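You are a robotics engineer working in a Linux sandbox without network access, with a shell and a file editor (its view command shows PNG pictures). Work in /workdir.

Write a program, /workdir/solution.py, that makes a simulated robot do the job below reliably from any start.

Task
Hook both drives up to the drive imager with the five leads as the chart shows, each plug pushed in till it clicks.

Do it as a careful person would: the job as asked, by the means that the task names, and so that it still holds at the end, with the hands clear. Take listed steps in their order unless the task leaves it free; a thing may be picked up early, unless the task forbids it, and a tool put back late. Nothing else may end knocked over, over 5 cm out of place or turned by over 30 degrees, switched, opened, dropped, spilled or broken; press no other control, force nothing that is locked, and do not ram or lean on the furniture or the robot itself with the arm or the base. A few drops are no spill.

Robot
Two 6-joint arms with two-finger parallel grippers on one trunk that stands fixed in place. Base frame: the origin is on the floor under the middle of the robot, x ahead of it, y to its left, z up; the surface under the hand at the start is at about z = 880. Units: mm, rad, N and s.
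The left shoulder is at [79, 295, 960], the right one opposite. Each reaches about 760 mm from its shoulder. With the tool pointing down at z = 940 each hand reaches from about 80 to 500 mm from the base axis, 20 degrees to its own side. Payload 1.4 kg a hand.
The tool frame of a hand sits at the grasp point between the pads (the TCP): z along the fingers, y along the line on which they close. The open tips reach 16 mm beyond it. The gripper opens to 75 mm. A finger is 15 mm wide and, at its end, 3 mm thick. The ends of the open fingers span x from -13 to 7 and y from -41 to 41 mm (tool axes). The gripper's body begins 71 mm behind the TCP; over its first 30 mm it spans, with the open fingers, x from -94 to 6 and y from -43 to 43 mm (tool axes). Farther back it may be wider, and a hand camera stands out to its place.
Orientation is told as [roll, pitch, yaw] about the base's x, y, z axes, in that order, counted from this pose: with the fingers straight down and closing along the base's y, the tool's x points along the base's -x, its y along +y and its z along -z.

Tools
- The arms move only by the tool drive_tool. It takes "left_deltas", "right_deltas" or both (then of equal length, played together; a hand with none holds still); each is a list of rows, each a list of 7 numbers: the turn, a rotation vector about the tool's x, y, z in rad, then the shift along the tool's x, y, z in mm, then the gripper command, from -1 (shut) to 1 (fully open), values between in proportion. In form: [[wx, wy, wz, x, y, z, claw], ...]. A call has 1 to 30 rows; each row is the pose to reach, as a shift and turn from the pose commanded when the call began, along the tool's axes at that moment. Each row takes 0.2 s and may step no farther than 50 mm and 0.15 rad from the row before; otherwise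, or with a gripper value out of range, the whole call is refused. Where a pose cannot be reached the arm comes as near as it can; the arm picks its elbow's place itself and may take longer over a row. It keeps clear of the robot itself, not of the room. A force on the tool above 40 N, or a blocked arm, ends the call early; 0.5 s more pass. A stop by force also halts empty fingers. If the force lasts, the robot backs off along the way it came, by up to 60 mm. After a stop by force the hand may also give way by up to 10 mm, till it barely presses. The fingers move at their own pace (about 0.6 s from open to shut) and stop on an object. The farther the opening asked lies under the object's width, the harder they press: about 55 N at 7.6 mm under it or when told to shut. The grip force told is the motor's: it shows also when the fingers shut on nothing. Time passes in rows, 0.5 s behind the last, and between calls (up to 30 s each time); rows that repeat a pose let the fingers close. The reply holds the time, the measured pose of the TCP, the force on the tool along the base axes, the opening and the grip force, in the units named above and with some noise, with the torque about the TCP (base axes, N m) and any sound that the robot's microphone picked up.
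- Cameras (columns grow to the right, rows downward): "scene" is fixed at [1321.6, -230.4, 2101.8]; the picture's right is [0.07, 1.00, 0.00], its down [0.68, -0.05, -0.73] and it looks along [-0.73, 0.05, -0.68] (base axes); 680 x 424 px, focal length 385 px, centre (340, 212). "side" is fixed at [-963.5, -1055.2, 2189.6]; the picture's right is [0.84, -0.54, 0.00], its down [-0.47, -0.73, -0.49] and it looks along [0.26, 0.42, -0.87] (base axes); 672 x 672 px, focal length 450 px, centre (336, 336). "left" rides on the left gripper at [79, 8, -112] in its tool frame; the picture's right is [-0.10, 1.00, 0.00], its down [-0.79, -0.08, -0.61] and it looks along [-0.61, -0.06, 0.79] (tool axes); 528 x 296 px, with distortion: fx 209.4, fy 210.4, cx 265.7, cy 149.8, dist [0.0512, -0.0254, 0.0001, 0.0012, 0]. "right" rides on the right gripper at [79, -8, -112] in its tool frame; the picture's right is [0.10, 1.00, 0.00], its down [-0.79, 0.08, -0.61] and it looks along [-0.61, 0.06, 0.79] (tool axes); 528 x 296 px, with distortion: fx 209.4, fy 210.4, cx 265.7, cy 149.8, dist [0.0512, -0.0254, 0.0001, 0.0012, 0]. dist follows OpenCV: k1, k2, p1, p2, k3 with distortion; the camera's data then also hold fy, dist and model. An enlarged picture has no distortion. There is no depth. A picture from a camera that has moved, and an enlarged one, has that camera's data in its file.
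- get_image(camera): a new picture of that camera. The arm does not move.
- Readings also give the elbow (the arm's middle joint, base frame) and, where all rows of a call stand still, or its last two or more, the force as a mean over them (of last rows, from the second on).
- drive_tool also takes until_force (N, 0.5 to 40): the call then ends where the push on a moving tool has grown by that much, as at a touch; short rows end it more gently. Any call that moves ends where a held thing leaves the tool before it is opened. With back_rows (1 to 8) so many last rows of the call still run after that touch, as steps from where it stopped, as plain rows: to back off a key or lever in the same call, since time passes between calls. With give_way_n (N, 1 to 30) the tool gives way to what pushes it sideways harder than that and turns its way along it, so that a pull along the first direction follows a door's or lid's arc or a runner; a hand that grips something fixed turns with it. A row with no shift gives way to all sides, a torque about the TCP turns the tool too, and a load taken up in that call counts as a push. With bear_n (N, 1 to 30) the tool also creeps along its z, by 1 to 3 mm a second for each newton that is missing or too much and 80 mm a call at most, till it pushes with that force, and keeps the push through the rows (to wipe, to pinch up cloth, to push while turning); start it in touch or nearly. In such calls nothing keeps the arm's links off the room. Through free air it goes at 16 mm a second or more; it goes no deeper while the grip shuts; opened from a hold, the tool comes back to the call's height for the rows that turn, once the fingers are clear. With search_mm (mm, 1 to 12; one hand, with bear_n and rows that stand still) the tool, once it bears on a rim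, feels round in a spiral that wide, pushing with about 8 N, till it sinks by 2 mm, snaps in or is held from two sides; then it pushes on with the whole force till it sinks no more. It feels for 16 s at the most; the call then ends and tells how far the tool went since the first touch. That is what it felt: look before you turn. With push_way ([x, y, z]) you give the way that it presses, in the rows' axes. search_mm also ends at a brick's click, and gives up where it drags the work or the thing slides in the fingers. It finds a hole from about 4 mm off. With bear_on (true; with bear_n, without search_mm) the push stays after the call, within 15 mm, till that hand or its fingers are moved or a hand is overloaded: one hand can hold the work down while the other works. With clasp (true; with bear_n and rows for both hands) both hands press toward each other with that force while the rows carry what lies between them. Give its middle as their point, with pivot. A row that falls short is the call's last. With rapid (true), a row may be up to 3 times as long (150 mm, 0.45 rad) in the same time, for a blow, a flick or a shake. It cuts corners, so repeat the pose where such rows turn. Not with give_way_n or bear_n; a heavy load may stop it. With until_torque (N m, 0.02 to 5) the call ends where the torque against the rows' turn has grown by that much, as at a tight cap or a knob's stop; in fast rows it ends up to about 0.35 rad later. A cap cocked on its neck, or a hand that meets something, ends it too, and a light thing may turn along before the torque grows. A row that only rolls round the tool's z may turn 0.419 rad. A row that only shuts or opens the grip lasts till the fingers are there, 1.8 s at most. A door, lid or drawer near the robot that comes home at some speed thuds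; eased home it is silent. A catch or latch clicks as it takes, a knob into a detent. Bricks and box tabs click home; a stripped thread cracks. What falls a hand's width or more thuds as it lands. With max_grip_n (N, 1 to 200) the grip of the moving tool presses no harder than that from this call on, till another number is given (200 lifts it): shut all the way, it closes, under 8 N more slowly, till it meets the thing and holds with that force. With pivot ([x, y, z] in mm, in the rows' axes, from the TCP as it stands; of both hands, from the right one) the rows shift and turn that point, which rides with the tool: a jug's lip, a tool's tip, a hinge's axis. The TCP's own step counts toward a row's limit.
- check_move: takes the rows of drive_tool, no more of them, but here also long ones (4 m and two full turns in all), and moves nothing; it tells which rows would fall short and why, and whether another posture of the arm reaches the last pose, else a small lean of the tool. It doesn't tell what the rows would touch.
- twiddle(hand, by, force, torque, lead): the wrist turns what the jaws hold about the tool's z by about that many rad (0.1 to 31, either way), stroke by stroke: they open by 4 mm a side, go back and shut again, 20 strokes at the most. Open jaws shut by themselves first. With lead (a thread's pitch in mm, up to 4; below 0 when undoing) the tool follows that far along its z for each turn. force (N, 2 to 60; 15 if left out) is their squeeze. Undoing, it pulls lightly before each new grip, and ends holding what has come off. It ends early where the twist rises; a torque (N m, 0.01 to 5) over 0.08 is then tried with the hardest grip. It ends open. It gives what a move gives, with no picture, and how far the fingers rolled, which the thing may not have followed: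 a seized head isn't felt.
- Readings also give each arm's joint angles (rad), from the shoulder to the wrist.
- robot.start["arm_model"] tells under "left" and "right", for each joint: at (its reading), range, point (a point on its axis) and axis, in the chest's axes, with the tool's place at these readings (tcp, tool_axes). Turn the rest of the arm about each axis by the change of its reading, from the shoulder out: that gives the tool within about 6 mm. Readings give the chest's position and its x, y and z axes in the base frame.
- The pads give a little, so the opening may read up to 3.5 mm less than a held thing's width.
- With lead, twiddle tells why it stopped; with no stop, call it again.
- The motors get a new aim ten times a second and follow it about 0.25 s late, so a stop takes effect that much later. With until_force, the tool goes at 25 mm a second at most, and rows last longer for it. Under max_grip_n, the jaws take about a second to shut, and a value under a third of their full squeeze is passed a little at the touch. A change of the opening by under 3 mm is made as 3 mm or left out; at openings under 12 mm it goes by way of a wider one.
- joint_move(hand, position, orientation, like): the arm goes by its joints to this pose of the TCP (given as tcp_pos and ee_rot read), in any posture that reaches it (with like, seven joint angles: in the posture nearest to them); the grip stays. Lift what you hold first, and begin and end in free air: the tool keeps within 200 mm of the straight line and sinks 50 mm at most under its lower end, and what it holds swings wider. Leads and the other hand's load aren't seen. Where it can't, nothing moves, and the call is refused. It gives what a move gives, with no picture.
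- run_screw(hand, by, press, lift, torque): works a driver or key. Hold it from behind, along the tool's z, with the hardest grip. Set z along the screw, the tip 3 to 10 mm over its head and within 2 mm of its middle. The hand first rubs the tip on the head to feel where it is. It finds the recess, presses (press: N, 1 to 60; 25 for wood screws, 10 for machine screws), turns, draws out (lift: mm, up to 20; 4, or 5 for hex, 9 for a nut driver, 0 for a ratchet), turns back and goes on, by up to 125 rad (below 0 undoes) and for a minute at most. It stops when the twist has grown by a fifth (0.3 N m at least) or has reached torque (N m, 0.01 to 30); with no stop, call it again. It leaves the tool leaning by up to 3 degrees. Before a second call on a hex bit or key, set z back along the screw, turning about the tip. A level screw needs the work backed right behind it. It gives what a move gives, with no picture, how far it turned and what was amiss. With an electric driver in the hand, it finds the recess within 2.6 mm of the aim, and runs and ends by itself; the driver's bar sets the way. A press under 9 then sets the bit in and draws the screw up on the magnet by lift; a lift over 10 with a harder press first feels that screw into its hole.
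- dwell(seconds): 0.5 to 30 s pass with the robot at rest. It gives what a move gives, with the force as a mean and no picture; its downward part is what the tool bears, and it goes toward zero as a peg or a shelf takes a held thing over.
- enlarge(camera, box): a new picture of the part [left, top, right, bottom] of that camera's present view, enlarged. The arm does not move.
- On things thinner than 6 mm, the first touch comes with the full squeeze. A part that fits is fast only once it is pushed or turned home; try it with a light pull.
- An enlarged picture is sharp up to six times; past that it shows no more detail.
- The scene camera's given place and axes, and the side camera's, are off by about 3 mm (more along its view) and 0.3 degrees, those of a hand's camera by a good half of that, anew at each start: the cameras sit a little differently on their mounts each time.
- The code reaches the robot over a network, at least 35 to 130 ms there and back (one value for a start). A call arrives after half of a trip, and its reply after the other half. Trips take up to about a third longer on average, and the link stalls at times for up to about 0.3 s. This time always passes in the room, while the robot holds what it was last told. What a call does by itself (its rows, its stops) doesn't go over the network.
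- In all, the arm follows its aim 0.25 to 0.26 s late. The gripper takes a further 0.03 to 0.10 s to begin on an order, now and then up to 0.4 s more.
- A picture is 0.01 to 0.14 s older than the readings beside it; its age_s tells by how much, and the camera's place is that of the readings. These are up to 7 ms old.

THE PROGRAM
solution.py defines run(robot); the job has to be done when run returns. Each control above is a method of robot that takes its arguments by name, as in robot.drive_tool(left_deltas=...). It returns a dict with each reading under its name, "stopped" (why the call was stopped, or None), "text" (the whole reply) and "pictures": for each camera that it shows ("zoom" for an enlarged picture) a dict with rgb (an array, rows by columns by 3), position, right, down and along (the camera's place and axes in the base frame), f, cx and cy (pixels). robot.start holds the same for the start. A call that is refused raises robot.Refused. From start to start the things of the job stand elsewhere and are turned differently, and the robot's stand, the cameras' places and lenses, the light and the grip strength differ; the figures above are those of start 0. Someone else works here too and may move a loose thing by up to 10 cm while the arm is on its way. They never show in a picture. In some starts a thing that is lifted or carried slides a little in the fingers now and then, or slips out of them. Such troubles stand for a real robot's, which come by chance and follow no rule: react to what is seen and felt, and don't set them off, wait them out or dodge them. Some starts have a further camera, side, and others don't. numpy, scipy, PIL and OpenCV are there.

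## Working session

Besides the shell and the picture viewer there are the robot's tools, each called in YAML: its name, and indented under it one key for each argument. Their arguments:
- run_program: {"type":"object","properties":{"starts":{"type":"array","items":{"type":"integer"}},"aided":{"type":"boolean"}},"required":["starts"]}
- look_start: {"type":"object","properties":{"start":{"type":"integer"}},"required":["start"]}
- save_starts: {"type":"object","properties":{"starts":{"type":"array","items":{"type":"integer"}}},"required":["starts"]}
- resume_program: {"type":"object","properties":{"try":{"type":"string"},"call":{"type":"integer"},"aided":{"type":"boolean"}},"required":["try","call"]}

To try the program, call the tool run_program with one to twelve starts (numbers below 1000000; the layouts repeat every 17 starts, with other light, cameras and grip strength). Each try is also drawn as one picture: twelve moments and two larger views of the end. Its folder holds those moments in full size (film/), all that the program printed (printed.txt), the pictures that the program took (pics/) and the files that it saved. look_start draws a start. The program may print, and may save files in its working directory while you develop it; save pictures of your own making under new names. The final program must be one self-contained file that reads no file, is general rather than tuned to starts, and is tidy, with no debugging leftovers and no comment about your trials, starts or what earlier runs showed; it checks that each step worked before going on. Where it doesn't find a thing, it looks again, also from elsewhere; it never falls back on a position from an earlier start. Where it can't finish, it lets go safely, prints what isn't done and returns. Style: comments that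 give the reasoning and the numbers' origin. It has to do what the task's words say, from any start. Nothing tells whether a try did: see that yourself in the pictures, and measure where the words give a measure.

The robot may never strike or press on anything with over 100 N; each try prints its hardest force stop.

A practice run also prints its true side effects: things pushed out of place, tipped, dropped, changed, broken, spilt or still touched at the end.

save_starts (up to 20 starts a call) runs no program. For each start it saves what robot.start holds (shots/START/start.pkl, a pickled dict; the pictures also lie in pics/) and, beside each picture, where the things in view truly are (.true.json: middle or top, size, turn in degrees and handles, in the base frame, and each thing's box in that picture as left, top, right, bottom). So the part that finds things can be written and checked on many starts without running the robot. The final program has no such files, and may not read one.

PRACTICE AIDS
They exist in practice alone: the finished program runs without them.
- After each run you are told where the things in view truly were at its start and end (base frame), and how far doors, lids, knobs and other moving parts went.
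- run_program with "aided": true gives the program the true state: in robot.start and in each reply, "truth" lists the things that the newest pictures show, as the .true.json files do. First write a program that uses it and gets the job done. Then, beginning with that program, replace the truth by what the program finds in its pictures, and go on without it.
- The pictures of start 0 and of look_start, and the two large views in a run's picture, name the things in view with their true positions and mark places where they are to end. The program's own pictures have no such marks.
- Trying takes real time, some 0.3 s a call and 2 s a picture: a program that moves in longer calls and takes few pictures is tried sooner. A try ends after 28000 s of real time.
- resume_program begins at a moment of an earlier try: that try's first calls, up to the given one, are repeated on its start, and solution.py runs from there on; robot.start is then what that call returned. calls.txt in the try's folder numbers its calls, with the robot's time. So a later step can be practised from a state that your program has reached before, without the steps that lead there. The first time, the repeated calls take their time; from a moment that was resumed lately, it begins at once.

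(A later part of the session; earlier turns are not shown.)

```bash
cd /workdir; cat src/e_job.py
```

```text
# ---------------------------------------------------------------- the job

# The chart's five leads, each with its left socket first. A cord that is in stands out as an arch,
# under which no loose plug may slide. So the leads overlap in turn from the middle outward, and
# each one waits on the outer side of those before it.
CHART = [("green", "source serial", "imager source serial"),
         ("red", "source data", "imager source data"),
         ("yellow", "source power", "imager source power"),
         ("yellow", "imager target power", "target power"),
         ("blue", "imager target data", "target data")]
SPAN = 175.0          # a plug that lies farther to the side of its fellow is drawn along by the stiff cord
MOST_SPAN = 390.0     # and that far at most, so that it is drawn a cord's length and no more
TIME_LIMIT = 3600.0   # s: six minutes a plug, after which trying on would only do harm
CARRY_COST = 150.0    # what one more carry counts as in choosing where to lay a lead


class Link:
    """A line of the chart."""

    def __init__(self, colour, *names):
        self.colour, self.kind, self.names = colour, KIND[colour], names
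        self.sockets = [SOCKETS[name] for name in names]
        self.state = dict.fromkeys(self.sockets, "empty")          # or "part way", or "home"
        self.clicked = set()                                       # sockets whose plug was heard to click
        self.middle = np.mean(self.sockets)
        self.zone = self.sockets[1] - 25, self.sockets[0] + 25     # what its cord takes up once it is in
        self.sites = []                                            # where its lead has been laid down
        self.carries = 0                                           # how often that has been tried
        self.misses = 0                                            # tries in a row that got no plug in

    @property
    def open(self):
        return [y for y in self.sockets if self.state[y] == "empty"]

    @property
    def anchor(self):
        """The socket that has its plug, while the other is open."""
        return next(y for y in self.sockets if y not in self.open)

    def overlap(self, low, high):
        return max(0, min(high, self.zone[1]) - max(low, self.zone[0]))

    def leaves_clear(self, socket, y, others):
        """Whether a plug that lies at y stays clear of these links' cords when its fellow goes into this socket."""
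        ends, half = socket + np.clip(y - socket, -SPAN, SPAN), WIDTH[self.kind] / 2
        return not any(other.overlap(ends - half, ends + half) for other in others)


class Job:
    """Chooses, from a fresh plan of the bench each time, the next step toward the chart's hook-up."""

    def __init__(self, robot):
        self.arms = [Arm(robot, "left"), Arm(robot, "right")]
        self.links = [Link(*line) for line in CHART]
        self.plan, self.loose = None, []
        self.avoid = []                 # places where a grip on a cord, or putting a plug down, has been tried

    def seated(self, but=None):
        """The corners of the plugs that are in their sockets."""
        return [plug_solid(seat_of(y), link.kind, 1.5)
                for link in self.links for y in link.sockets if y not in link.open and y != but]

    def arm_for(self, y):
        return self.arms[0 if y > 0 else 1]

    def use(self, arm):
        """Park every arm but this one."""
        for other in self.arms:
            if other is not arm:
                other.park()
        return arm

    def look_at(self, *patches):
        """Add these patches to the plan, and find in it the leads that are still wanted."""
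        for x, y in patches:
            self.use(self.arm_for(y)).look_over(self.plan, x, y)
        colours = {link.colour for link in self.links if link.open}
        self.loose = [lead for colour in sorted(colours) for lead in self.plan.loose(colour)]
        show(self)  #dbg

    def lead_for(self, link):
        """The loose lead that serves this link: of its colour, and nearer to it than to the other such link."""
        def distance(lead, to):
            if len(to.open) == 1:
                return lead.gap_to((BOOT_X, to.anchor)) + 200 * len(lead.plugs) - 400
            return np.hypot(lead.middle[0], lead.middle[1] - to.middle)

        rivals = [other for other in self.links if other.colour == link.colour and other.open]
        leads = [lead for lead in self.loose if lead.colour == link.colour]
        if len(leads) < len(rivals):
            leads = [lead for lead in leads if min(rivals, key=lambda to: distance(lead, to)) is link]
        return min(leads, key=lambda lead: distance(lead, link), default=None)

    def survey(self, link):
        """Look till the link's lead is found: in front of the devices, then beside and behind them."""
        side = np.sign(link.middle)
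        self.plan = Plan(self.seated())
        for count, patches in enumerate([
                [(-130, -200 * side), (-130, 200 * side)], [(130, 350 * side)], [(-60, 400 * side), (-130, 30 * side)],
                [(130, -350 * side)], [(-60, -400 * side), (170, 250 * side), (170, -250 * side)]]):
            self.look_at(*patches)
            lead = self.lead_for(link)
            if lead and (count >= 2 or len(lead.plugs) == 2 and len(lead.cords[0]) * STRIDE > 200):
                return lead
        return None

    def survey_loose_end(self, link):
        """Look for a lead's second plug; if none shows, go by the cord that leaves its first."""
        self.plan = Plan(self.seated())
        for patches in ([(-130, link.middle)], [(-130, link.anchor - 170), (-130, link.anchor + 170)]):
            self.look_at(*patches)
            lead = self.lead_for(link)
            if lead and np.hypot(*lead.middle - (BOOT_X, link.anchor)) < CORD_LENGTH + 30:
                return lead
        self.plan = Plan(self.seated())
        self.look_at((-130, link.anchor))
        return self.plan.trailing(link.colour, seat_of(link.anchor))

    def uppermost(self, lead):
        """The loose lead that lies on this one, or on that in turn; this one if none does."""
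        for _ in range(2):
            lead = next((other for other in self.loose if other is not lead and self.plan.lies_on(other, lead)), lead)
        return lead

    def link_for(self, lead, serving):
        """The link that a loose lead is meant for, while this one is being served."""
        if lead is self.lead_for(serving):
            return serving
        links = [link for link in self.links if link.colour == lead.colour and link.open]
        return min(links, key=lambda link: (link is serving, abs(link.middle - lead.middle[1])))

    def sites(self, lead, serving, waiting):
        """The places along the bench's front for this lead, the best first: each with how bad it is,
        and the loose leads that lie there. waiting holds the leads that wait for this one to be
        moved, each with the place that it is meant for."""
        link = self.link_for(lead, serving)
        before = [other for other in self.links if other is not link and (
            other is serving or len(other.open) < 2 or self.links.index(other) < self.links.index(link))]
        # A lead that has been laid twice and is still in the way is hardly worth laying again.
        moves = {other: max(0, len(self.link_for(other, serving).sites) - 1) for other in self.loose}
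        sites = []
        for y in np.arange(UPSTAND_Y + 110, 430, 6):
            spans = [way * (y - socket) + LAID_HALF for socket, way in zip(link.sockets, (-1, 1))
                     if way * (y - socket) > 0 and link.leaves_clear(socket, y + way * LAID_HALF, before)]
            span = min(spans, default=np.inf)
            cost = 0.1 * abs(y - link.middle) + (0.3 * max(0, span - SPAN) if span < MOST_SPAN - 15 else 2 * CARRY_COST)
            cost += 8 * sum(other.overlap(y - LAID_HALF - 20, y + LAID_HALF + 20) for other in before)
            cost += 8 * sum(max(0, 2 * LAID_HALF + 50 - abs(y - place)) for _, place in waiting)
            cost += 40 * sum(abs(y - place) < 10 for place in link.sites)
            strands = [(x, y + side * LAID_HALF) for x in range(-230, -20, 15) for side in (-1, -0.3, 0.3, 1)]
            gaps = {other: other.gap_to(strands).min() for other in self.loose if other is not lead}
            there = [other for other, gap in gaps.items() if gap < 18]
            cost += sum(min(0.4 * max(0, 36 - gap) ** 2, CARRY_COST) for gap in gaps.values())
            cost += 40 * sum(moves[other] for other in there)
            if not any(other in there for other, _ in waiting):
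                sites.append((cost, y, there))
        return sorted(sites, key=lambda site: site[0])

    def move_lead(self, lead, serving, waiting=()):
        """Carry a lead toward its sockets, or out of the way of the link that is being served; if its
        best place is taken, carry the lead that lies there instead. False if nothing can be carried."""
        sites, options = self.sites(lead, serving, waiting), []
        for grip in [grip for arm in self.arms for grip in cord_grips(arm, lead, self.plan, self.avoid)]:
            chosen = []
            for cost, y, there in sites:
                if len(chosen) < 4 and all(abs(y - other) > 50 for other in chosen):
                    path = grip.lay_path(y)
                    if all(grip.arm.slack(T) > -0.02 and lean_of(T) < 0.75 for T in path):
                        chosen.append(y)
                        options.append((cost + grip.cost + 40 * lean_of(path[1]), grip, y, there))
        barred = set()
        for cost, grip, y, there in sorted(options, key=lambda option: option[0]):
            if grip in barred or barred.intersection(there):
                continue
            if there:
                log(" site", y, "for", lead.colour, "taken by", there[0].colour, round(cost))  #dbg
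                if self.move_lead(there[0], serving, (*waiting, (lead, y))):
                    return True
                barred.add(there[0])
            elif not self.use(grip.arm).free_of_itself(shift(z=130) @ grip.tool, grip.tool):
                barred.add(grip)
            elif grip.arm.free_of_itself(*grip.lay_path(y)):
                log("CARRY", lead.colour, lead.middle, "by", grip.arm.side, "at", grip.point, "longer", grip.longer, "lean", round(lean_of(grip.tool), 2), "to", y, "cost", round(grip.cost), round(cost))  #dbg
                link = self.link_for(lead, serving)
                link.carries += 1
                if carry(lead, grip, y, self.plan):
                    link.sites.append(y)
                else:
                    log("  CARRY FAILED")  #dbg
                    self.avoid.append(grip.point)
                return True
        log("NO CARRY", lead.colour, lead.middle, len(options))  #dbg
        return False

    def shift_loose_end(self, link, lead):
        """Move a lead's loose end by its cord: low along the bench if it may lie under a cord, its own
        included, else through the air to the open side. False if the cord can't be taken."""
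        home, heights = link.anchor, self.plan.heights()
        covered = lead.plugs and not self.has_room(link, lead.plugs[0], self.plan.clearance(lead))
        options = []
        for grip in [grip for arm in self.arms for grip in cord_grips(arm, lead, self.plan, self.avoid, along=60)]:
            path = grip.draw_path()
            if np.linalg.norm(path[0][:2, 3] - grip.tool[:2, 3]) > 20:
                options.append((grip.cost + (-400 if covered or lead.crossed else 400), grip, path))
            for bend in () if covered else (2.2, -2.2, 1.8, -1.8):
                clear = link.leaves_clear(home, home + SPAN * np.sign(bend), self.arches(link))
                cost = 200 * (not clear) + 40 * abs(bend + grip.way) + 100 * (2.2 - abs(bend))
                path = grip.swing_path(home, bend)
                if abs(bend + grip.way + grip.arm.turn_between(grip.tool, path[-1])) < np.pi:
                    options.append((grip.cost + cost, grip, path))
        for _, grip, path in sorted(options, key=lambda option: option[0]):
            if (all(grip.arm.slack(T) > -0.02 and keeps_clear(heights, T, 30) for T in path)
                    and self.use(grip.arm).free_of_itself(shift(z=130) @ grip.tool, grip.tool, *path)):
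                log("DRAW" if len(path) == 1 else "SWING", lead.colour, grip.arm.side, grip.point, grip.along, pstr(path[-1]))  #dbg
                draw(lead, grip, path, self.plan)
                self.avoid.append(grip.point)
                return True
        log("NO DRAW", len(options))  #dbg
        return False

    def way_in(self, link, plug, y, heights):
        """An arm and a tilt with which this plug can go straight into the socket at y, if any. Only
        in the bench's front half may the robot's own body be in the way."""
        arms = sorted(self.arms, key=lambda arm: arm is not self.arm_for(y + plug[1, 3]))
        for arm, tilt in itertools.product(arms, TILTS) if lies_flat(plug) else ():
            tool = plug_grip(plug, tilt)
            if (can_take(arm, tool, WIDTH[link.kind], heights) and arm.slack(plug_grip(seat_of(y), tilt)) > 0.05
                    and (plug[0, 3] > -125 or self.use(arm).free_of_itself(shift(z=100) @ tool, tool))):
                return arm, tilt
        return None

    def arches(self, link):
        """The other links that have a plug in."""
        return [other for other in self.links if other is not link and len(other.open) < 2]

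    def has_room(self, link, plug, clearance):
        """Whether no other cord runs over this plug or where the fingers go."""
        half = WIDTH[link.kind] / 2
        return read_plan(clearance, apply(plug, block((-18, -8, 2), (-half - 3, 0, half + 3), (0,)))).min() > 4

    def first_plug(self, link, lead):
        """Which plug of a loose lead can go straight into which socket, if any, and by which arm and tilt."""
        heights = self.plan.heights()
        plugs = sorted(lead.plugs, key=lambda plug: -plug[1, 3])
        if len(plugs) < 2 or not all(lies_flat(plug) and abs(heading(plug)) < 0.9 for plug in plugs):
            return None
        clearance, options = self.plan.clearance(lead), []
        for first, other, y, way in ((*plugs, link.open[0], -1), (*plugs[::-1], link.open[1], 1)):
            # The plug that stays must end neither under the first one nor among other cords.
            span = way * (other[1, 3] - y)
            if (32 < span < MOST_SPAN and other[0, 3] < -30 and self.has_room(link, first, clearance)
                    and link.leaves_clear(y, other[1, 3], self.arches(link))):
                way_in = self.way_in(link, first, y, heights)
                if way_in:
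                    cost = span + 100 * (way_in[0] is not self.arm_for(link.middle))
                    options.append((cost + CARRY_COST * len(self.in_the_way(link, lead, y)), first, y, *way_in))
        return min(options, key=lambda option: option[0])[1:] if options else None

    def any_plug(self, link, lead):
        """For a lead that has one plug in, or can't be laid anew: any plug that can go into an open socket,
        with that socket, the arm and the tilt. Two loose plugs keep their sides, or the cord would cross."""
        plugs = sorted(lead.plugs, key=lambda plug: -plug[1, 3])
        pairs = zip(plugs, link.open) if len(plugs) == len(link.open) else itertools.product(plugs, link.open)
        for plug, y in sorted(pairs, key=lambda pair: abs(pair[0][1, 3] - pair[1])):
            way_in = self.way_in(link, plug, y, self.plan.heights())
            if way_in:
                return plug, y, *way_in
        return None

    def in_the_way(self, link, lead, y):
        """The other loose leads that lie before this link's sockets, or between its lead and the one at y."""
        ys = [*link.zone, y, *(plug[1, 3] for plug in lead.plugs)]
        return [other for other in self.loose if other is not lead and other.lies_in((-170, 0), (min(ys), max(ys)))]

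    def move_plug(self, link, lead, places):
        """Put a lead's one loose plug down at the first of these places that is free and in reach."""
        plug, heights, clearance = lead.plugs[0], self.plan.heights(), self.plan.clearance(lead)
        width, bent = across(plug, link.kind), [*ways_along(lead.cords[0]), wrap(heading(plug) + np.pi)][0]
        grips = [(arm, tilt, reverse) for reverse in (False, True) for tilt in (0.3, 0.55, 0.0) for arm in self.arms
                 if can_take(arm, plug_grip(plug, tilt, reverse), width, heights)]
        for place in places:
            room = read_plan(clearance, apply(place, [(-20, 0, 0), (0, 0, 0), (20, 0, 0)])).min()
            if room < WIDTH[link.kind] / 2 + 14 or place[1, 3] < UPSTAND_Y + 90:
                continue
            for (arm, *grip), roll in itertools.product(grips, (0,) if width != THICKNESS else (1, -1)):
                # A plug on its side is rolled by 55 degrees, past where it topples, and let go 14 mm up.
                rolled = shift(z=14 * abs(roll)) @ place @ pose(turn("x", 0.96 * roll))
                tool = rolled @ inv(place) @ plug_grip(place, *grip)
                # Turned the wrong way round, the plug would leave a full twist in the cord and spring away.
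                twist = bent + arm.turn_between(plug_grip(plug, *grip), tool) - wrap(heading(place) + np.pi)
                if not can_take(arm, tool, width, heights) or abs(twist) > max(np.pi, 2 * abs(bent) - np.pi):
                    continue
                if not self.use(arm).free_of_itself(shift(z=100) @ plug_grip(plug, *grip), plug_grip(plug, *grip)):
                    grips = [other for other in grips if other != (arm, *grip)]
                elif arm.free_of_itself(shift(z=70) @ tool, tool):
                    log("PLACE", link.colour, pstr(plug), "to", pstr(place), arm.side, grip, roll)  #dbg
                    link.misses += 1
                    if take_plug(arm, link.colour, plug, self.plan, *grip) is not None:
                        set_down(arm, width, tool)
                        self.avoid.append(place[:2, 3])
                    return True
            if not grips:
                break
        log("NO PLACE", pstr(plug), len(grips))  #dbg
        return False

    def place_plug(self, link, lead):
        """Put a lead's second plug where, and as, it can be taken for its socket."""
        plug, heights, home, places = lead.plugs[0], self.plan.heights(), link.anchor, []
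        choices = range(-190, -55, 20), range(60, 200, 18), (0.1, 0.5, 0.9, 1.3), (1, -1)
        for x, aside, yaw, side in itertools.product(*choices):
            place = lying(x, home + side * aside, side * yaw, link.kind)
            clear = x < -165 or link.leaves_clear(home, place[1, 3], self.arches(link))
            if clear and np.hypot(x - BOOT_X, aside) < SPAN + 35:
                # It stays best where its cord would leave it: 105 mm out, a span aside, turned outward.
                strain = 0.5 * abs(x + 105) + abs(aside - SPAN) + 60 * abs(yaw - 0.9)
                tried = sum(np.linalg.norm(place[:2, 3] - spot) < 25 for spot in self.avoid)
                places.append((strain + 0.3 * np.linalg.norm((place - plug)[:2, 3]) + 60 * tried, place))
        places.sort(key=lambda place: place[0])
        usable = (place for _, place in places if self.way_in(link, place, link.open[0], heights))
        return self.move_plug(link, lead, usable)

    def plug_in(self, link, plug, y, arm, tilt):
        """Take this plug and push it into the socket at y; if it doesn't go in, put it back."""
        log("PLUG", link.colour, pstr(plug), "to", y, arm.side, "tilt", tilt)  #dbg
        link.misses += 1
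        held = take_plug(self.use(arm), link.colour, plug, self.plan, tilt)
        if held is None:
            return
        taken, insertion = arm.tool(), Insertion(arm, link.colour, held, y, self.seated())
        if insertion.run():
            log("  PUSH OK")  #dbg
            link.state[y], link.misses = "home", 0
            link.clicked.add(y)
            let_go(arm, WIDTH[link.kind])
        elif insertion.stuck:
            log("  PUSH FAILED True")  #dbg
            # Let go, it straightens itself in the socket.
            link.state[y] = "part way"
            let_go(arm, WIDTH[link.kind])
            self.make_sure(link, y)
        else:
            log("  PUSH FAILED False")  #dbg
            set_down(arm, WIDTH[link.kind], taken)

    def stands_out(self, link, y):
        """How far the plug in this socket stands out of its seat: inf if none is there, None if the
        socket can't be made out. Unless it is plainly home, it is seen from a second place, and
        from a third if those two disagree."""
        seen, hidden = [], self.seated() + [plug_solid(seat_of(y), link.kind, 3)]
        for back in (75, 115, 50, 95):
            view = view_of_sockets(self.use(self.arm_for(y)), y, hidden, back)
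            if view:
                seen.append(in_socket(view, link.colour, y))
                if seen[0] < HOME / 2 or len(seen) == 2 and np.isclose(*seen, atol=1) or len(seen) == 3:
                    break
        return np.median([out for out in seen if out < np.inf] or seen) if seen else None

    def make_sure(self, link, y):
        """See whether the plug is home in this socket, and push it on if it may be only part way in."""
        for pushes in range(3):
            out = self.stands_out(link, y)
            if out is None:
                return
            limit = HOME_IF_CLICKED if pushes and y in link.clicked else HOME
            link.state[y] = "home" if out < limit else "part way" if out < np.inf else "empty"
            if out > HOME_IF_CLICKED:
                link.clicked.discard(y)
            if link.state[y] != "part way" or pushes == 2:
                return
            log("AGAIN", link.colour, y, out)  #dbg
            # One that has clicked won't click again, and a stop by force would back the hand off, plug and all.
            forces = PUSHES[:2] if y in link.clicked else PUSHES
            if push_again(self.arm_for(y), link.colour, y, out, self.seated(but=y), forces):
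                link.clicked.add(y)

    def first_end(self, link, stubborn):
        """One step toward getting a lead's first plug in. False if there is nothing to try."""
        lead = self.survey(link)
        if lead is None:
            return False
        step = self.first_plug(link, lead)
        # With one plug in, a lead can't fall off the bench: so one that carries badly goes in as it lies.
        if not step and lead.middle[0] < -30 and (lead.hangs or link.carries >= 4):
            step = self.any_plug(link, lead)
        in_the_way = self.in_the_way(link, lead, step[1]) if step else []
        on_top = self.uppermost(lead)
        for other in [on_top] * (on_top is not lead) + [lead] * (stubborn or not step) + in_the_way:
            if self.move_lead(self.uppermost(other), link):
                return True
        step = step or self.any_plug(link, lead)
        if step:
            self.plug_in(link, *step)
        return bool(step)

    def second_end(self, link, stubborn):
        """One step toward getting a lead's second plug in. False if there is nothing to try."""
        lead = self.survey_loose_end(link)
        if lead is None:
            return False
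        if not lead.plugs:
            return self.shift_loose_end(link, lead)
        covered = not self.has_room(link, lead.plugs[0], self.plan.clearance(lead))
        if (stubborn or covered) and self.shift_loose_end(link, lead):
            return True
        step = self.any_plug(link, lead)
        if step:
            self.plug_in(link, *step)
            return True
        return self.place_plug(link, lead) or self.shift_loose_end(link, lead)

    def attempt(self, step, *arguments):
        """A step that breaks off on an error puts down what it holds and counts as one to try again."""
        try:
            return step(*arguments)
        except Exception as error:
            log("ERROR", traceback.format_exc())  #dbg
            print(f"Had to break off {step.__name__}: {error!r}")
            for arm in self.arms:
                if arm.opening == 0:
                    here = arm.tool()
                    set_down(arm, WIDTH["power"], pose(here[:3, :3], (-90, here[1, 3], 20)))
            return True

    def orient(self):
        for arm in self.arms:
            if not arm.oriented:
                self.use(arm).find_devices()

    def connect(self, link):
        """Work on a link till both its plugs are in. Every step begins with a fresh look, so what has
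        slipped or been moved is simply found again. A plug that fails twice is laid down anew."""
        for _ in range(16):
            if not link.open or max(arm.reply["clock"] for arm in self.arms) > TIME_LIMIT:
                return
            stubborn, link.misses = link.misses >= 2, link.misses if link.misses < 2 else 0
            if not self.attempt(self.first_end if len(link.open) == 2 else self.second_end, link, stubborn):
                return

    def undone(self):
        return [(link, name, link.state[y]) for link in self.links for name, y in zip(link.names, link.sockets)
                if link.state[y] != "home"]

    def do(self):
        """Connect all links and then see that every plug is still home; go over it up to twice more."""
        for _ in range(3):
            self.attempt(self.orient)
            if all(arm.oriented for arm in self.arms):
                for link in self.links:
                    log("=====", link.names)  #dbg
                    self.connect(link)
                for y, link in sorted((y, link) for link in self.links for y in link.sockets):
                    self.attempt(self.make_sure, link, y)
            if not self.undone():
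                return


def run(robot):
    """Do the job and end with both hands open and parked."""
    robot = Rec(robot)  #dbg
    job = Job(robot)
    job.use(None)
    job.do()
    job.use(None)
    log("RESULT", job.undone())  #dbg
    for link, name, state in job.undone():
        how = "not" if state == "empty" else "only part way"
        print(f"Not done: the {link.colour} lead is {how} in the {name} socket.")
    if not job.undone():
        print("All ten plugs are home.")
```

```bash
cd /workdir; cat src/d_skill.py
```

```text
# ---------------------------------------------------------------- carrying a lead by its cord

PLUG_LENGTH = BOOT_LENGTH + 2 * HALF_BODY + TIP_LENGTH
FINGER_TIP = 16.0          # how far the fingers reach beyond the TCP
LANDING_X = -38.0          # where the hanging plugs touch down, clear of the devices' fronts
LAID_HALF = 39.0           # and how far to each side of the lead's middle
BOOT_X = -2 * HALF_BODY - BOOT_LENGTH       # where the cord leaves a plug that is home


def lean_of(tool):
    return np.arccos(np.clip(-tool[2, 2], -1, 1))


def hanging_height(length):
    """The tool's height when a plug on this much cord just touches the bench; the bend takes up 12 mm."""
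    return FINGER_TIP + length + PLUG_LENGTH - 12


class CordGrip:
    """A way to pinch a cord that runs this way at a point, this far along it from a plug."""

    def __init__(self, arm, point, way, yaw, along):
        self.arm, self.point, self.way, self.along = arm, point, way, along
        self.longer = max(along, CORD_LENGTH - along)
        self.tool = tool_pose((*point, FINGER_TIP), yaw, 0)
        for _ in range(2):      # a leaning finger touches with its rear corner
            rot = arm.eased(pose(turn("z", yaw) @ DOWN, self.tool[:3, 3]))[:3, :3]
            self.tool = pose(rot, (*point, 0) - rot @ (1 + 6 * np.clip(-5 * rot[2, 0], -1, 1), 0, FINGER_TIP))
        self.cost = None

    def lay_path(self, y):
        """Over the site, down till the plugs touch, then back and down as fast as cord is paid out."""
        hanging = hanging_height(self.longer)
        end = -222 + 0.6 * max(0, self.longer - 180)      # a short end sticks out and lands beside the hand
        spots = [(LANDING_X, hanging + 65), (LANDING_X, hanging), (LANDING_X - 22, hanging - 12),
                 (LANDING_X - 65, hanging - 47), (end + 38, 70), (end, 21)]
        y += 8 * self.arm.sign                            # it hangs that far toward the fingers' front
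        return [self.arm.eased(tool_pose((x, y, z), -self.arm.sign * np.pi / 2, 0)) for x, z in spots]

    def draw_path(self):
        """Along the cord and toward the bench's front edge, 10 mm above the mat. The stiff cord tries
        to straighten, and would spring a plug that got near that edge over it."""
        way = np.array([np.cos(self.way) - 1.1, np.sin(self.way)])
        end = np.maximum(self.point + 45 * way / np.linalg.norm(way), (min(-215, self.point[0]), UPSTAND_Y + 90))
        return [self.arm.eased(shift(*(end - self.point), 10) @ self.tool)]

    def swing_path(self, home, bend):
        """For a lead that is in the socket at home: up till its loose plug hangs, round till the cord
        has bent that far from straight out (rad, to the left), then down and back as cord is paid
        out. Places are in lengths of the cord between socket and hand, which is never drawn taut."""
        length, hanging = CORD_LENGTH - self.along, hanging_height(self.along)
        turned, side = -bend - self.way, np.sign(bend)
        x, y = (self.point - (BOOT_X, home)) / length * (1, side)
        path = []
        for x, y, z, share in ((x, y, 50, 0), (x, y, hanging + 25, 0), (-0.6, 0.2, hanging + 25, 0.5),
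                               (-0.44, 0.54, hanging + 25, 1), (-0.44, 0.54, hanging, 1),
                               (-0.51, 0.45, hanging - 12, 1), (-0.62, 0.3, hanging / 2 + 15, 1), (-0.73, 0.15, 21, 1)):
            most = np.sqrt(max(0.87**2 - ((z - SOCKET_Z) / length) ** 2, 0.1))
            x, y = length * min(1, most / np.hypot(x, y)) * np.array([x, y * side])
            yaw = heading(self.tool) + np.pi + share * turned
            path.append(self.arm.eased(tool_pose((BOOT_X + x, home + y, z), yaw, 0)))
        return path


def cord_grips(arm, lead, plan, avoid, along=CORD_LENGTH / 2):
    """The ways in which this arm can take a lead about this far along its cord, the best first."""
    heights, clearance, inland = plan.heights(), plan.clearance(lead), distance_to(~plan.mat)
    looming = cv2.dilate(heights, disc(8))      # seen from near, the cord may lie that far from the plan's
    grips = []
    for cord in lead.cords:
        ways = ways_along(cord)
        for k in range(3 if lead.unseen > 20 else 7, min(len(cord) - 2, 27), 2):
            point, way = cord[k], ways[k - 1:k + 1].mean()
            room = read_plan(clearance, [point])[0]
            if (room < 9 or read_plan(inland, [point])[0] < 3 or lead.hangs and point[0] < FRONT_X + 10
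                    or any(np.linalg.norm(point - plug[:2, 3]) < 35 for plug in lead.plugs)):
                continue
            for reverse, skew in itertools.product((0, np.pi), (0, 0.4, -0.4)):
                grip = CordGrip(arm, point, way, way + reverse + skew, lead.unseen + k * STRIDE)
                lean, uneven = lean_of(grip.tool), abs(grip.tool[2, 1])
                if (arm.slack(grip.tool) < -0.02 or lean > 0.7 or uneven > 0.22
                        or not keeps_clear(heights, grip.tool, 22)):
                    continue
                # Laid with the same turn of its U, the lead keeps the same side up.
                same_side = wrap(-np.sign(ways[-1] - ways[0] + 1e-9) * np.pi / 2 + reverse)
                # Fingers that lean or stand uneven get only a shallow hold on a cord.
                grip.cost = (0.08 * (grip.along - along) ** 2 + 40 * lean + 500 * max(0, lean - 0.3) + 300 * uneven
                             + 25 * abs(skew) + 6 * max(0, 16 - room) + 60 * (abs(same_side + arm.sign * np.pi / 2) > 1)
                             + 100 * (not keeps_clear(looming, grip.tool, 22))
                             + 80 * sum(np.linalg.norm(point - spot) < 30 for spot in avoid))
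                grips.append(grip)
    # Grips at much the same place and turn stand or fall together, so one of each will do.
    distinct = {}
    for grip in sorted(grips, key=lambda grip: grip.cost):
        distinct.setdefault((*np.round(grip.point / 30), np.round(heading(grip.tool) / 1.2)), grip)
    return list(distinct.values())[:10]


def cord_offset(view, hidden, lead, point):
    """How far from where the plan has it the cord lies round this point; None if it isn't found.
    What is hidden counts neither way, and along a straight cord the least shift is taken."""
    line = np.vstack([np.linspace(cord[:-1], cord[1:], 2, endpoint=False).reshape(-1, 2) for cord in lead.cords])
    distance = np.linalg.norm(line - point, axis=1)
    line, weight = line[distance < 50], np.exp(-(distance[distance < 50] / 25) ** 2)
    shifts = np.stack(np.meshgrid(*[np.arange(-30, 30.1)] * 2), -1).reshape(-1, 2)
    uv = view.project(np.insert(line[:, None] + shifts, 2, CORD_RADIUS, axis=2))
    mm = view.f / apply(inv(view.camera), (*point, 0))[2]
    found = sample(cv2.GaussianBlur(view.maps[lead.colour], (0, 0), 1.2 * mm), uv)
    score = weight @ np.where(view.inside(uv) & (sample(hidden, uv) < 0.5), found, 0.3) / weight.sum()
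    best = (score - 0.004 * np.linalg.norm(shifts, axis=1)).argmax()
    log("   cord offset", shifts[best], round(score[best], 2))  #dbg
    return shifts[best] if score[best] > 0.42 else None


def holds_cord(arm, least=0.8):
    """A cord reads about 2 mm in the shut fingers, nothing 0, and two cords over 5."""
    return least < arm.get("width") < 4.0


def in_slit(arm, colour):
    """Whether a cord of this colour shows in the slit that the shut fingers leave above their tips."""
    view = arm.look()
    line = apply(view.camera @ inv(arm.camera_on_tool()), block((4,), np.arange(-2, 3), np.arange(-35, 0)))
    share = np.mean(sample(view.maps[colour], view.project(line)).reshape(5, -1).max(0) > 0.5)
    log("   in slit", round(share, 2))  #dbg
    return share > 0.3


def pinch(lead, grip, plan):
    """Take a lead by its cord. The bench's height is unsure by 4 mm, so the fingers feel for it."""
    arm = grip.arm
    if not arm.travel(shift(z=130) @ grip.tool, opening=22):
        return False
    arm.calibrate([arm.look()], plan.seated)
    if not arm.travel(shift(z=30) @ grip.tool):
        return False
    view = arm.look((*grip.point, CORD_RADIUS), 170)
    offset = cord_offset(view, np.maximum(arm.hidden_by_hand(view), view.covered_by(DEVICES)), lead, grip.point)
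    if offset is None:
        return False
    # Where the cord lies nearer to something than was thought, a spot a little along it will do.
    way, heights = np.array([np.cos(grip.way), np.sin(grip.way)]), plan.heights()
    tools = [shift(*(offset + along * way), 0) @ grip.tool for along in (0, -6, 6, -12, 12)]
    tools = [tool for tool in tools if keeps_clear(heights, shift(z=4) @ tool, 18)]
    if not tools:
        return False
    arm.touch_down(tools[0], beyond=5)
    state(arm, "   down")  #dbg
    arm.move(opening=0, hold=4)
    state(arm, "   shut")  #dbg
    # A twisted cord arches up to 50 mm off the mat, and only the fingers' last 15 mm grip it.
    for rise in (15, 28, 41, 54):
        if arm.get("width") > 1.3 or not in_slit(arm, lead.colour):
            break
        arm.move(opening=22, hold=2)
        arm.move(shift(z=rise) @ tools[0], speed=0.3)
        arm.move(opening=0, hold=4)
        state(arm, "   higher")  #dbg
    # Under 1.3 mm only the tips' edges have it: lifted, it would slip out or get stuck on one of them.
    lifted = holds_cord(arm, 1.3) and arm.move(shift(z=12) @ arm.tool(), speed=0.3, hold=0)
    arm.catch_up()
    return lifted


def release_cord(arm):
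    arm.move(opening=30, hold=2)
    here = arm.tool()
    arm.travel(shift(z=max(0, 130 - here[2, 3])) @ here)


def lies_well(arm, colour, longer):
    """Whether the lead that the hand has laid down lies as a U: two strands cross a line behind where its
    shorter end's plug should be, and a strip of 14 mm at the front edge shows no cord (60 square mm)."""
    def seen(xs, half):
        uv = view.project(block(xs, arm.tool()[1, 3] + np.arange(-half, half), (CORD_RADIUS,)))
        return (view.inside(uv) & (sample(found, uv) > 0.5)).reshape(len(xs), -1)

    view = arm.look()
    found = view.maps[colour] * (1 - arm.hidden_by_hand(view))
    strands = ndimage.label(seen(np.arange(-2, 3) - 120 - 1.1 * (longer - CORD_LENGTH / 2), 100).any(0))[1]
    log("   strands", strands, "over the edge", seen(np.arange(-256, -242), 130).sum())  #dbg
    return strands >= 2 and seen(np.arange(-256, -242), 130).sum() < 30


def carry(lead, grip, y, plan):
    """Lift a lead by its cord till the plugs hang, and lay it down with them facing the devices. A plug
    that topples the wrong way twists the cord, or goes over the front edge and would draw the lead after
    it: so the lead is lifted again, twice at most, before the fingers open."""
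    arm, path = grip.arm, grip.lay_path(y)
    # Rising toward the plugs lifts them from where they lie instead of dragging them.
    over = grip.point + 0.7 * (lead.middle - grip.point) * (lead.middle[0] < LANDING_X + 30)
    top = tool_pose((over[0], max(over[1], UPSTAND_Y + 125), path[0][2, 3]), -arm.sign * np.pi / 2, 0)
    carried = pinch(lead, grip, plan)
    for lift in [[shift(z=25) @ arm.tool(), top]] + [[shift(z=60) @ path[-1]]] * 2:
        carried = carried and arm.move(*lift, *path[:2], speed=0.6, smooth=True, hold=3) and holds_cord(arm)
        arm.catch_up()
        carried = carried and arm.move(*path[2:], speed=0.5)
        state(arm, "   laid")  #dbg
        if not (carried and holds_cord(arm)) or lies_well(arm, lead.colour, grip.longer):
            break
    release_cord(arm)
    return carried


def draw(lead, grip, path, plan):
    """Move a lead's loose end by its cord."""
    if pinch(lead, grip, plan):
        grip.arm.move(*path, speed=0.35)
    release_cord(grip.arm)


# ---------------------------------------------------------------- taking a plug and pushing it home

NOSE = HALF_BODY + TIP_LENGTH
# How far the fingers lean forward on a plug, the best first: at 0.5 their slanting front edge (see
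# PAD) stands upright, clear of the device's top.
TILTS = (0.5, 0.62, 0.38, 0.74, 0.26)
PUSHES = (18, 26, 32, 38, 44)        # N, up to where the robot stops by itself
# A plug that hasn't clicked stops 2 to 3 mm short of its seat, and a picture tells that to about 1 mm.
HOME, HOME_IF_CLICKED = 1.4, 2.2
# A socket takes a plug from 1.3 mm off, and a picture may be as far out: so where the plug stays on
# the rim though it seems to be right, the spots round that are tried.
MOUTH_SPOTS = ((0, 0), (1.2, 0), (-1.2, 0), (0, 1.2), (0, -1.2))
# The joints give like springs (N mm / rad): measured from the lag behind the command under load.
STIFFNESS = np.array([80, 80, 80, 10, 10, 10]) * 1000.0


def plug_grip(plug, tilt, reverse=False):
    """The tool's pose on a plug's rear half, which leaves 6 mm between fingers and device when it
    is home. The fingers end 4.5 mm under its middle: on a flat plug, that is 1 mm above the mat."""
    pitch = np.clip(-np.arcsin(plug[2, 0]), -0.25, 0.6)
    return (pose(turn("ZY", [heading(plug), pitch]), plug[:3, 3])
            @ tool_pose((-7, 0, -4.5 + 15 * np.cos(tilt) + 7 * np.sin(tilt)), reverse * np.pi, tilt))


def seat_of(y):
    """The pose of a plug that is home in the socket at y."""
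    return shift(-HALF_BODY, y, SOCKET_Z)


def plug_solid(plug, kind, margin):
    half = np.array([-1, 1])
    return apply(plug, block((-HALF_BODY - BOOT_LENGTH - margin, NOSE + margin),
                             half * (WIDTH[kind] / 2 + margin), half * (THICKNESS / 2 + margin)))


def lies_flat(plug):
    """Shutting fingers roll a plug level from 30 degrees."""
    return abs(plug[2, 1]) < 0.5


def across(plug, kind):
    """How wide the plug is for level fingers."""
    return WIDTH[kind] if abs(plug[2, 1]) < 0.7 else THICKNESS


def can_take(arm, tool, width, heights):
    return arm.slack(tool) > 0 and keeps_clear(heights, tool, width + 10)


def in_hand(arm, view, colour, held):
    """The plug's pose in the tool's frame, found anew from this guess; None if it isn't there."""
    tool = view.camera @ inv(arm.camera_on_tool())
    best = (None, 0.0)
    for turned, reach in ((0, 2), (0, 5), (0.3, 5), (-0.3, 5)):
        guess = tool @ held @ pose(turn("y", turned))
        spread = np.diag((np.array([0.02, 0.04, 0.02, 0.7, 0.4, 0.7]) * reach) ** 2)
        best = max(best, fit_plug(view, colour, guess, spread, reach), key=lambda fit: fit[1])
        if best[1] > 0.75:
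            break
    if best[1] > 0.55:      # the first fit is held back by the guess
        best = fit_plug(view, colour, best[0], np.diag(np.array([0.04, 0.08, 0.04, 2, 1, 2]) ** 2), 1.5)
    log("    in hand", pstr(inv(tool) @ best[0]), round(best[1], 2))  #dbg
    return inv(tool) @ best[0] if best[1] > 0.55 else None


def shut_on(arm, width):
    """Tells whether the fingers hold something this wide; if not, they open again. The pads give
    by about 1 mm, and a cord pinched along with a plug would add 3."""
    arm.move(opening=0, hold=3)
    state(arm, "   shut")  #dbg
    if -2.6 < arm.get("width") - width < 0.6:
        return True
    arm.move(opening=width + 10, hold=2)
    return False


def take_plug(arm, colour, plug, plan, *grip):
    """Pick a plug off the bench with this grip. Gives its pose in the tool's frame, or None."""
    width = across(plug, KIND[colour])
    tool = plug_grip(plug, *grip)
    if not arm.travel(shift(z=100) @ tool, shift(z=28) @ tool, opening=width + 22):
        return None
    # It may have been moved since the last look.
    arm.calibrate([arm.look()], plan.seated)
    found, share = plug_at(arm.look(plug[:3, 3], 100), colour, plug[:3, 3], heading(plug) + np.linspace(-0.3, 0.3, 5))
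    log("   hover", found is not None and pstr(found), share)  #dbg
    if share > 0.55 and across(found, KIND[colour]) == width and abs(wrap(heading(found) - heading(plug))) < 0.4:
        tool = plug_grip(found, *grip)
        if keeps_clear(plan.heights(), tool, width + 8):
            arm.opening = width + 10
            short = arm.touch_down(tool, beyond=1)
            state(arm, "   down")  #dbg
            held = inv(arm.tool()) @ found
            if short < 5.5 and shut_on(arm, width):
                # The pads centre it and turn it square to themselves.
                square = np.sign(held[1, :3]) * (np.abs(held[1, :3]) == np.abs(held[1, :3]).max())
                held[:3, :3] = held[:3, :3] @ Rotation.align_vectors([held[1, :3]], [square])[0].as_matrix()
                held[1, 3] = 0
                return held
    arm.travel(shift(z=100) @ tool)
    return None


def pressing(arm, plug, held, force):
    """The command (as a reading) that keeps the held plug in this pose while it presses on with a
    force: the joints are sent as far beyond their places as their springs give under it."""
    q = arm.joints_for(plug @ inv(held))[0]
    read = forward(arm.sign, q) @ held
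    torques = jacobian(arm.sign, q, apply(read, (NOSE, 0, 0)))[3:].T @ read[:3, 0] * force
    return forward(arm.sign, q + torques / STIFFNESS)


class Insertion:
    """Brings a held plug to the socket at y and pushes it home."""

    def __init__(self, arm, colour, held, y, seated):
        self.arm, self.colour, self.held, self.y, self.seated = arm, colour, held, y, seated
        self.aim = arm.aim
        self.miss = None
        self.stuck = False           # whether the socket holds the plug, though it hasn't clicked

    def goal(self, depth):
        return shift(depth - TIP_LENGTH, *self.aim) @ seat_of(self.y)

    def tool_at(self, depth):
        return self.goal(depth) @ inv(self.held)

    def depth(self):
        return apply(self.arm.tool() @ self.held, (NOSE, 0, 0))[0]

    def press(self, *forces):
        return [pressing(self.arm, self.goal(2), self.held, force) for force in forces]

    def sight(self):
        """See plug and socket from where the hand is; False if either isn't recognised. The plug's
        distance from the camera is unsure by 2 mm, so the miss is where the ray to its tip meets the device."""
        arm, mouth = self.arm, np.array([0, self.y, SOCKET_Z])
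        close = arm.look(mouth - (10, 0, 0), 170)
        held = in_hand(arm, close, self.colour, self.held)
        if held is None:
            return False
        in_camera = inv(arm.camera_on_tool()) @ held
        # The fingers and the plugs hide much of a drive, so the imager has to be in view as well.
        wide = arm.look(mouth * (1, 0.75, 1), 360)
        if not arm.calibrate([wide, close], self.seated + [plug_solid(close.camera @ in_camera, KIND[self.colour], 2)]):
            return False
        self.held = arm.camera_on_tool() @ in_camera
        tip = apply(close.camera @ in_camera, (NOSE, 0, 0))
        ray = tip - close.camera[:3, 3]
        self.miss = (tip - ray * (tip[0] - 0.7) / ray[0] - mouth)[1:]
        log("    tip", pstr(shift(*-mouth) @ close.camera @ in_camera @ shift(NOSE)), "miss", self.miss, "aim", self.aim, "tcp", arm.get("tcp_pos"))  #dbg
        return True

    def well_held(self):
        """Whether the plug, which may slide or turn in the fingers, can still go home without
        the fingers' meeting the device, or the hand camera's meeting the cords."""
        tool = self.tool_at(TIP_LENGTH)
        points = apply(tool, hand_points(WIDTH[KIND[self.colour]]))
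        return lean_of(tool) < 1.0 and points[points[:, 2] < IMAGER_TOP, 0].max(initial=-99) < -0.5

    def push(self, force):
        """Tells whether the plug clicked. The push is kept under a second, after which the robot takes
        itself for blocked, and a rapid row allows for 12 N."""
        ramp = list(np.linspace(8, force, 1 + int(np.ceil((force - 8) / 12))))
        self.arm.drive(self.press(*ramp, *ramp[::-1], 4), rapid=True)
        log("   push", force, self.arm.reply.get("heard"), round(self.depth(), 1), self.arm.get("wrist_force"))  #dbg
        return "snap" in str(self.arm.reply.get("heard"))

    def push_home(self, forces=PUSHES):
        """Ever firmer pushes; tells whether the plug clicked."""
        for force in forces:
            if self.push(force):
                self.push(PUSHES[0])        # it may click 2 mm before its seat
                return True
            # A plug that has got no deeper is on the rim, where a firmer push would turn it.
            if self.depth() < 1.2 and not (self.sight() and self.depth() > 1.2):
                break
        return False

    def back_off(self):
        """Draw the plug back gently; False if the socket holds it."""
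        if self.arm.move(self.tool_at(-22), speed=0.6) and self.depth() < -6:
            return self.arm.move(self.tool_at(-13), speed=0.6)
        self.stuck = self.depth() > -6
        log("   stuck", self.depth())  #dbg
        return False

    def run(self):
        """Tells whether the plug is home."""
        arm, here = self.arm, self.arm.tool()
        # The cord is drawn along well before the plugs that are in, and over their cords.
        over = shift(z=36) @ self.tool_at(-16)
        rise = shift(np.clip(-45 - here[0, 3], -20, 0), 0, 22) @ here
        arm.travel(rise, speed=0.6, hold=0)
        if not arm.move(shift(z=over[2, 3] - rise[2, 3]) @ rise, shift(-20) @ over, over, self.tool_at(-13), speed=0.6):
            return False
        spots = list(MOUTH_SPOTS)
        for _ in range(8):
            if not (self.sight() and self.well_held()):
                return False
            # One unbroken run: started anew, the joints stick and jump. It ends leaning on with 4 N.
            rows = arm.rows_between(arm.true_from(arm.told), self.tool_at(-12), 0.5)
            arm.drive(rows + [arm.read_for(self.tool_at(d)) for d in (-9, -6, -3, 0, 2)] + self.press(1, 2.5, 4, 4))
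            if self.sight():
                miss = self.miss
                if self.depth() > -2.5 and min(np.abs(miss).max(), np.abs(miss - spots[0]).max()) < 1.4:
                    if self.push_home():
                        arm.aim = (arm.aim + self.aim) / 2
                        return True
                    spots = [spot for spot in spots if np.abs(miss - spot).max() > 0.7] or list(MOUTH_SPOTS)
                self.aim = np.clip(self.aim - 0.7 * np.clip(miss - spots[0], -4, 4), -6, 6)
            # The joints' friction accounts for 10 mm at most: beyond that, the cord is caught.
            if not self.back_off() or np.abs(self.miss).max() > 10:
                return False
        return False


def let_go(arm, width):
    """Stop pressing, open a little, since other plugs are near, and rise."""
    here = arm.tool()
    arm.move(here, hold=0)
    arm.move(opening=width + 10, hold=3)
    arm.travel(here @ shift(z=-22), shift(-10, 0, 55) @ here @ shift(z=-22), speed=0.6)


def set_down(arm, width, tool):
    """Carry the held plug to where the tool has this pose, put it on the mat and rise."""
    if arm.get("width") > 1:
        here = arm.tool()
        clear = shift(np.clip(-60 - here[0, 3], -25, 0), 0, 0 if here[2, 3] > 40 else 20) @ here
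        if arm.travel(clear, shift(z=85 - clear[2, 3]) @ clear, shift(z=70) @ tool, shift(z=25) @ tool, speed=0.6):
            arm.touch_down(shift(z=3) @ tool)
    let_go(arm, width)


def in_socket(view, colour, y):
    """How far the plug in the socket at y stands out of its seat; inf if no plug is there."""
    spread = np.diag(np.square([0.02, 0.03, 0.03, 3, 0.4, 0.3]))
    plug, share = max((fit_plug(view, colour, shift(-out) @ seat_of(y), spread, 2.5) for out in (0, 3.5)),
                      key=lambda fit: fit[1])
    log("   in socket", colour, y, pstr(inv(seat_of(y)) @ plug), round(share, 2))  #dbg
    return -HALF_BODY - plug[0, 3] if share > 0.45 else np.inf


def view_of_sockets(arm, y, seated, back):
    """A sharp picture from above of the sockets round y, pinned to the devices; None if that fails."""
    arm.travel(tool_pose((-back, y, 190), 0, 0), opening=75)
    views = [arm.look((0, 0.75 * y, SOCKET_Z), 480), arm.look((-10, y, SOCKET_Z), 180)]
    return views[1] if arm.calibrate(views, seated) else None


def push_again(arm, colour, y, out, seated, forces):
    """Take a plug that stands out of its seat by this much, push and let go. Tells whether it clicked."""
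    plug, width, clicked = shift(-out) @ seat_of(y), WIDTH[KIND[colour]], False
    tool = plug_grip(plug, TILTS[0])
    if arm.travel(shift(z=70) @ tool, shift(z=28) @ tool, opening=width + 12):
        if arm.touch_down(tool) < 5.5 and shut_on(arm, width):
            held = inv(arm.tool()) @ plug
            held[1, 3] = 0
            insertion = Insertion(arm, colour, held, y, seated)
            clicked = insertion.sight() and insertion.push_home(forces)
    let_go(arm, width)
    return clicked
```

```bash
cd /workdir; cat src/a_geom.py; sed -n 90,106p src/b_view.py; cat x6.py x7.py
```

```text
"""Hooks both drives up to the drive imager with the five leads of the chart.

The arms' readings are some millimetres and degrees out, and a socket allows for about one
millimetre. So all work is done in a frame fixed to the devices, and each arm keeps learning its
errors from how their edges lie in its hand camera's pictures. For each lead in turn the program
  1. looks over the bench and finds the loose plugs and their cords,
  2. if need be, lays the lead, and what is in its way, anew in front of the sockets,
  3. takes each plug, lines it up with its socket by sight and pushes till it clicks.
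At the end it looks at all ten sockets and makes good what isn't home.
Lengths are in mm, angles in rad and forces in N.
"""
import itertools

import cv2
import numpy as np
from scipy import ndimage
from scipy.spatial.transform import Rotation

# ---------------------------------------------------------------- poses (4 x 4, mm)


def pose(rot=np.eye(3), pos=(0, 0, 0)):
    T = np.eye(4)
    T[:3, :3], T[:3, 3] = rot, pos
    return T


def turn(axes, angles):
    return Rotation.from_euler(axes, angles).as_matrix()


def shift(x=0, y=0, z=0):
    return pose(pos=(x, y, z))


def twist(v):
    """The pose that a rotation vector and a shift (6 numbers) stand for."""
    return pose(Rotation.from_rotvec(v[:3]).as_matrix(), v[3:])


def untwist(T):
    return np.r_[Rotation.from_matrix(T[:3, :3]).as_rotvec(), T[:3, 3]]


def inv(T):
    return pose(T[:3, :3].T, -T[:3, :3].T @ T[:3, 3])


def apply(T, points):
    return np.asarray(points, float) @ T[:3, :3].T + T[:3, 3]


def heading(T):
    return np.arctan2(T[1, 0], T[0, 0])


def wrap(angle):
    return (angle + np.pi) % (2 * np.pi) - np.pi


DOWN = np.diag([-1.0, 1.0, -1.0])  # the tool's axes with the fingers straight down


def tool_pose(pos, yaw, tilt):
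    """Fingers closing level, leaning forward by tilt, the hand facing yaw."""
    return pose(turn("ZY", [yaw, -tilt]) @ DOWN, pos)


# ---------------------------------------------------------------- the arm's geometry

# Link lengths from the joint axes in robot.start["arm_model"].
SHOULDER_OUT, UPPER_ARM, FOREARM, WRIST_LINK = 20.0, 264.0, 252.3, 74.0
FOREARM_CRANK = 0.24                     # the elbow reads this with the arm straight
WRIST_IN_TOOL = np.array([-44.1, 0.0, -166.3])
# The joints' ranges with a little to spare (the first is kept to the front); the straight arm
# is 516 mm long.
JOINT_LOW = np.array([-1.3, -1.48, 0.1, -1.48, 0.1, -2.0])
JOINT_HIGH = np.array([1.45, 2.0, 2.99, 1.48, 3.04, 2.0])
MOST_STRETCH = 505.0


def arm_root(sign):
    return np.array([60.0, 300.0 * sign, 960.0])


def arm_frames(sign, q):
    """The tool's pose, and a point and the direction of each joint's axis (base frame)."""
    swing = turn("z", -sign * q[0])
    points = [arm_root(sign), arm_root(sign) + swing[:, 0] * SHOULDER_OUT]
    angles = q[1], q[1] + q[2] - FOREARM_CRANK, q[1] + q[2] + q[3]
    for length, angle in zip((UPPER_ARM, FOREARM, WRIST_LINK), angles):
        points.append(points[-1] + swing @ [length * np.sin(angle), 0, length * np.cos(angle)])
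    pitched = swing @ turn("y", angles[2] - np.pi)
    rot = pitched @ turn("XZ", [sign * (q[4] - np.pi / 2), sign * q[5]]) @ DOWN
    axes = [(0, 0, -sign)] + [swing[:, 1]] * 3 + [sign * pitched[:, 0], -sign * rot[:, 2]]
    return pose(rot, points[-1] - rot @ WRIST_IN_TOOL), np.array(points + points[-1:]), np.array(axes)


def forward(sign, q):
    return arm_frames(sign, q)[0]


def inverse(sign, T):
    """The joint angles for a tool pose, and how far the arm is stretched for it (mm)."""
    wrist = apply(T, WRIST_IN_TOOL) - arm_root(sign)
    swing = np.arctan2(wrist[1], wrist[0])
    pitch, lean, roll = Rotation.from_matrix(turn("z", -swing) @ T[:3, :3] @ DOWN).as_euler("YXZ")
    out = np.hypot(*wrist[:2]) - SHOULDER_OUT + WRIST_LINK * np.sin(pitch)
    up = wrist[2] + WRIST_LINK * np.cos(pitch)
    stretch = np.hypot(out, up)
    bend = np.arccos(np.clip((stretch**2 - UPPER_ARM**2 - FOREARM**2) / (2 * UPPER_ARM * FOREARM), -1, 1))
    lift = np.arctan2(out, up) - np.arctan2(FOREARM * np.sin(bend), UPPER_ARM + FOREARM * np.cos(bend))
    elbow = bend + FOREARM_CRANK
    return np.array([-sign * swing, lift, elbow, np.pi + pitch - lift - elbow,
                     np.pi / 2 + sign * lean, sign * roll]), stretch


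def jacobian(sign, q, point):
    """Turn (rad) and shift (mm) of a point that rides on the tool, for each joint's turn."""
    _, points, axes = arm_frames(sign, q)
    return np.c_[axes, np.cross(axes, point - points)].T

    "target power": -DRIVE_Y + 30, "target data": -DRIVE_Y - 14}
# The SOURCE and TARGET labels on top: colour, middle, depth and width.
LABELS = [("red", (34.4, 46.6, IMAGER_TOP), 19.0, 128.6), ("blue", (34.4, -67.3, IMAGER_TOP), 19.0, 87.2),
          ("red", (36.6, DRIVE_Y, DRIVE_TOP), 25.7, 80.0), ("blue", (36.6, -DRIVE_Y, DRIVE_TOP), 25.7, 80.0)]


def block(x, y, z):
    """The corners of a box with these three ranges."""
    return np.array([(a, b, c) for a in x for b in y for c in z], float)


# The imager, and the drives with their straps.
DEVICES = [block((0, 90), (-120, 120), (0, IMAGER_TOP))] + [
    solid + (0, y, 0) for y in (DRIVE_Y, -DRIVE_Y)
    for solid in (block((0, 147), (-51, 51), (0, DRIVE_TOP)), block((58, 77), (-58, 58), (0, 58)))]



def begin(robot, states):
    robot = Rec(robot)
    robot.start = dict(robot.start)
    first = {s: robot.get_image(camera=s) for s in ("left", "right")}
    robot.start["pictures"] = {s: first[s]["pictures"][s] for s in first}
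    job = Job(robot)
    for arm in job.arms:
        arm.in_step = False
        arm.travel(arm.tool())
        arm.park()
    job.orient()
    for link in job.links:
        for y in link.sockets:
            if y in states: link.state[y] = "home"; link.clicked.add(y)
    return robot, job
ALL = [249, 210, 177, 90, 43, 3, -45, -92, -185, -229]
def truth(robot, tag):
    r = robot.get_image(camera="scene")
    print(tag, sorted([(round(t['centre'][1],1), t['centre'][0]) for t in r['truth'] if 'plug' in t['name'] and 'module' not in t['name']]) if 'truth' in r else '')
def run(robot):
    robot, job = begin(robot, [249, 210, 177, 90, 43, 3, -45, -185])
    for k in (4,): job.connect(job.links[k])
    job.use(None)
    log("RESULT", [l.state for l in job.links])
```

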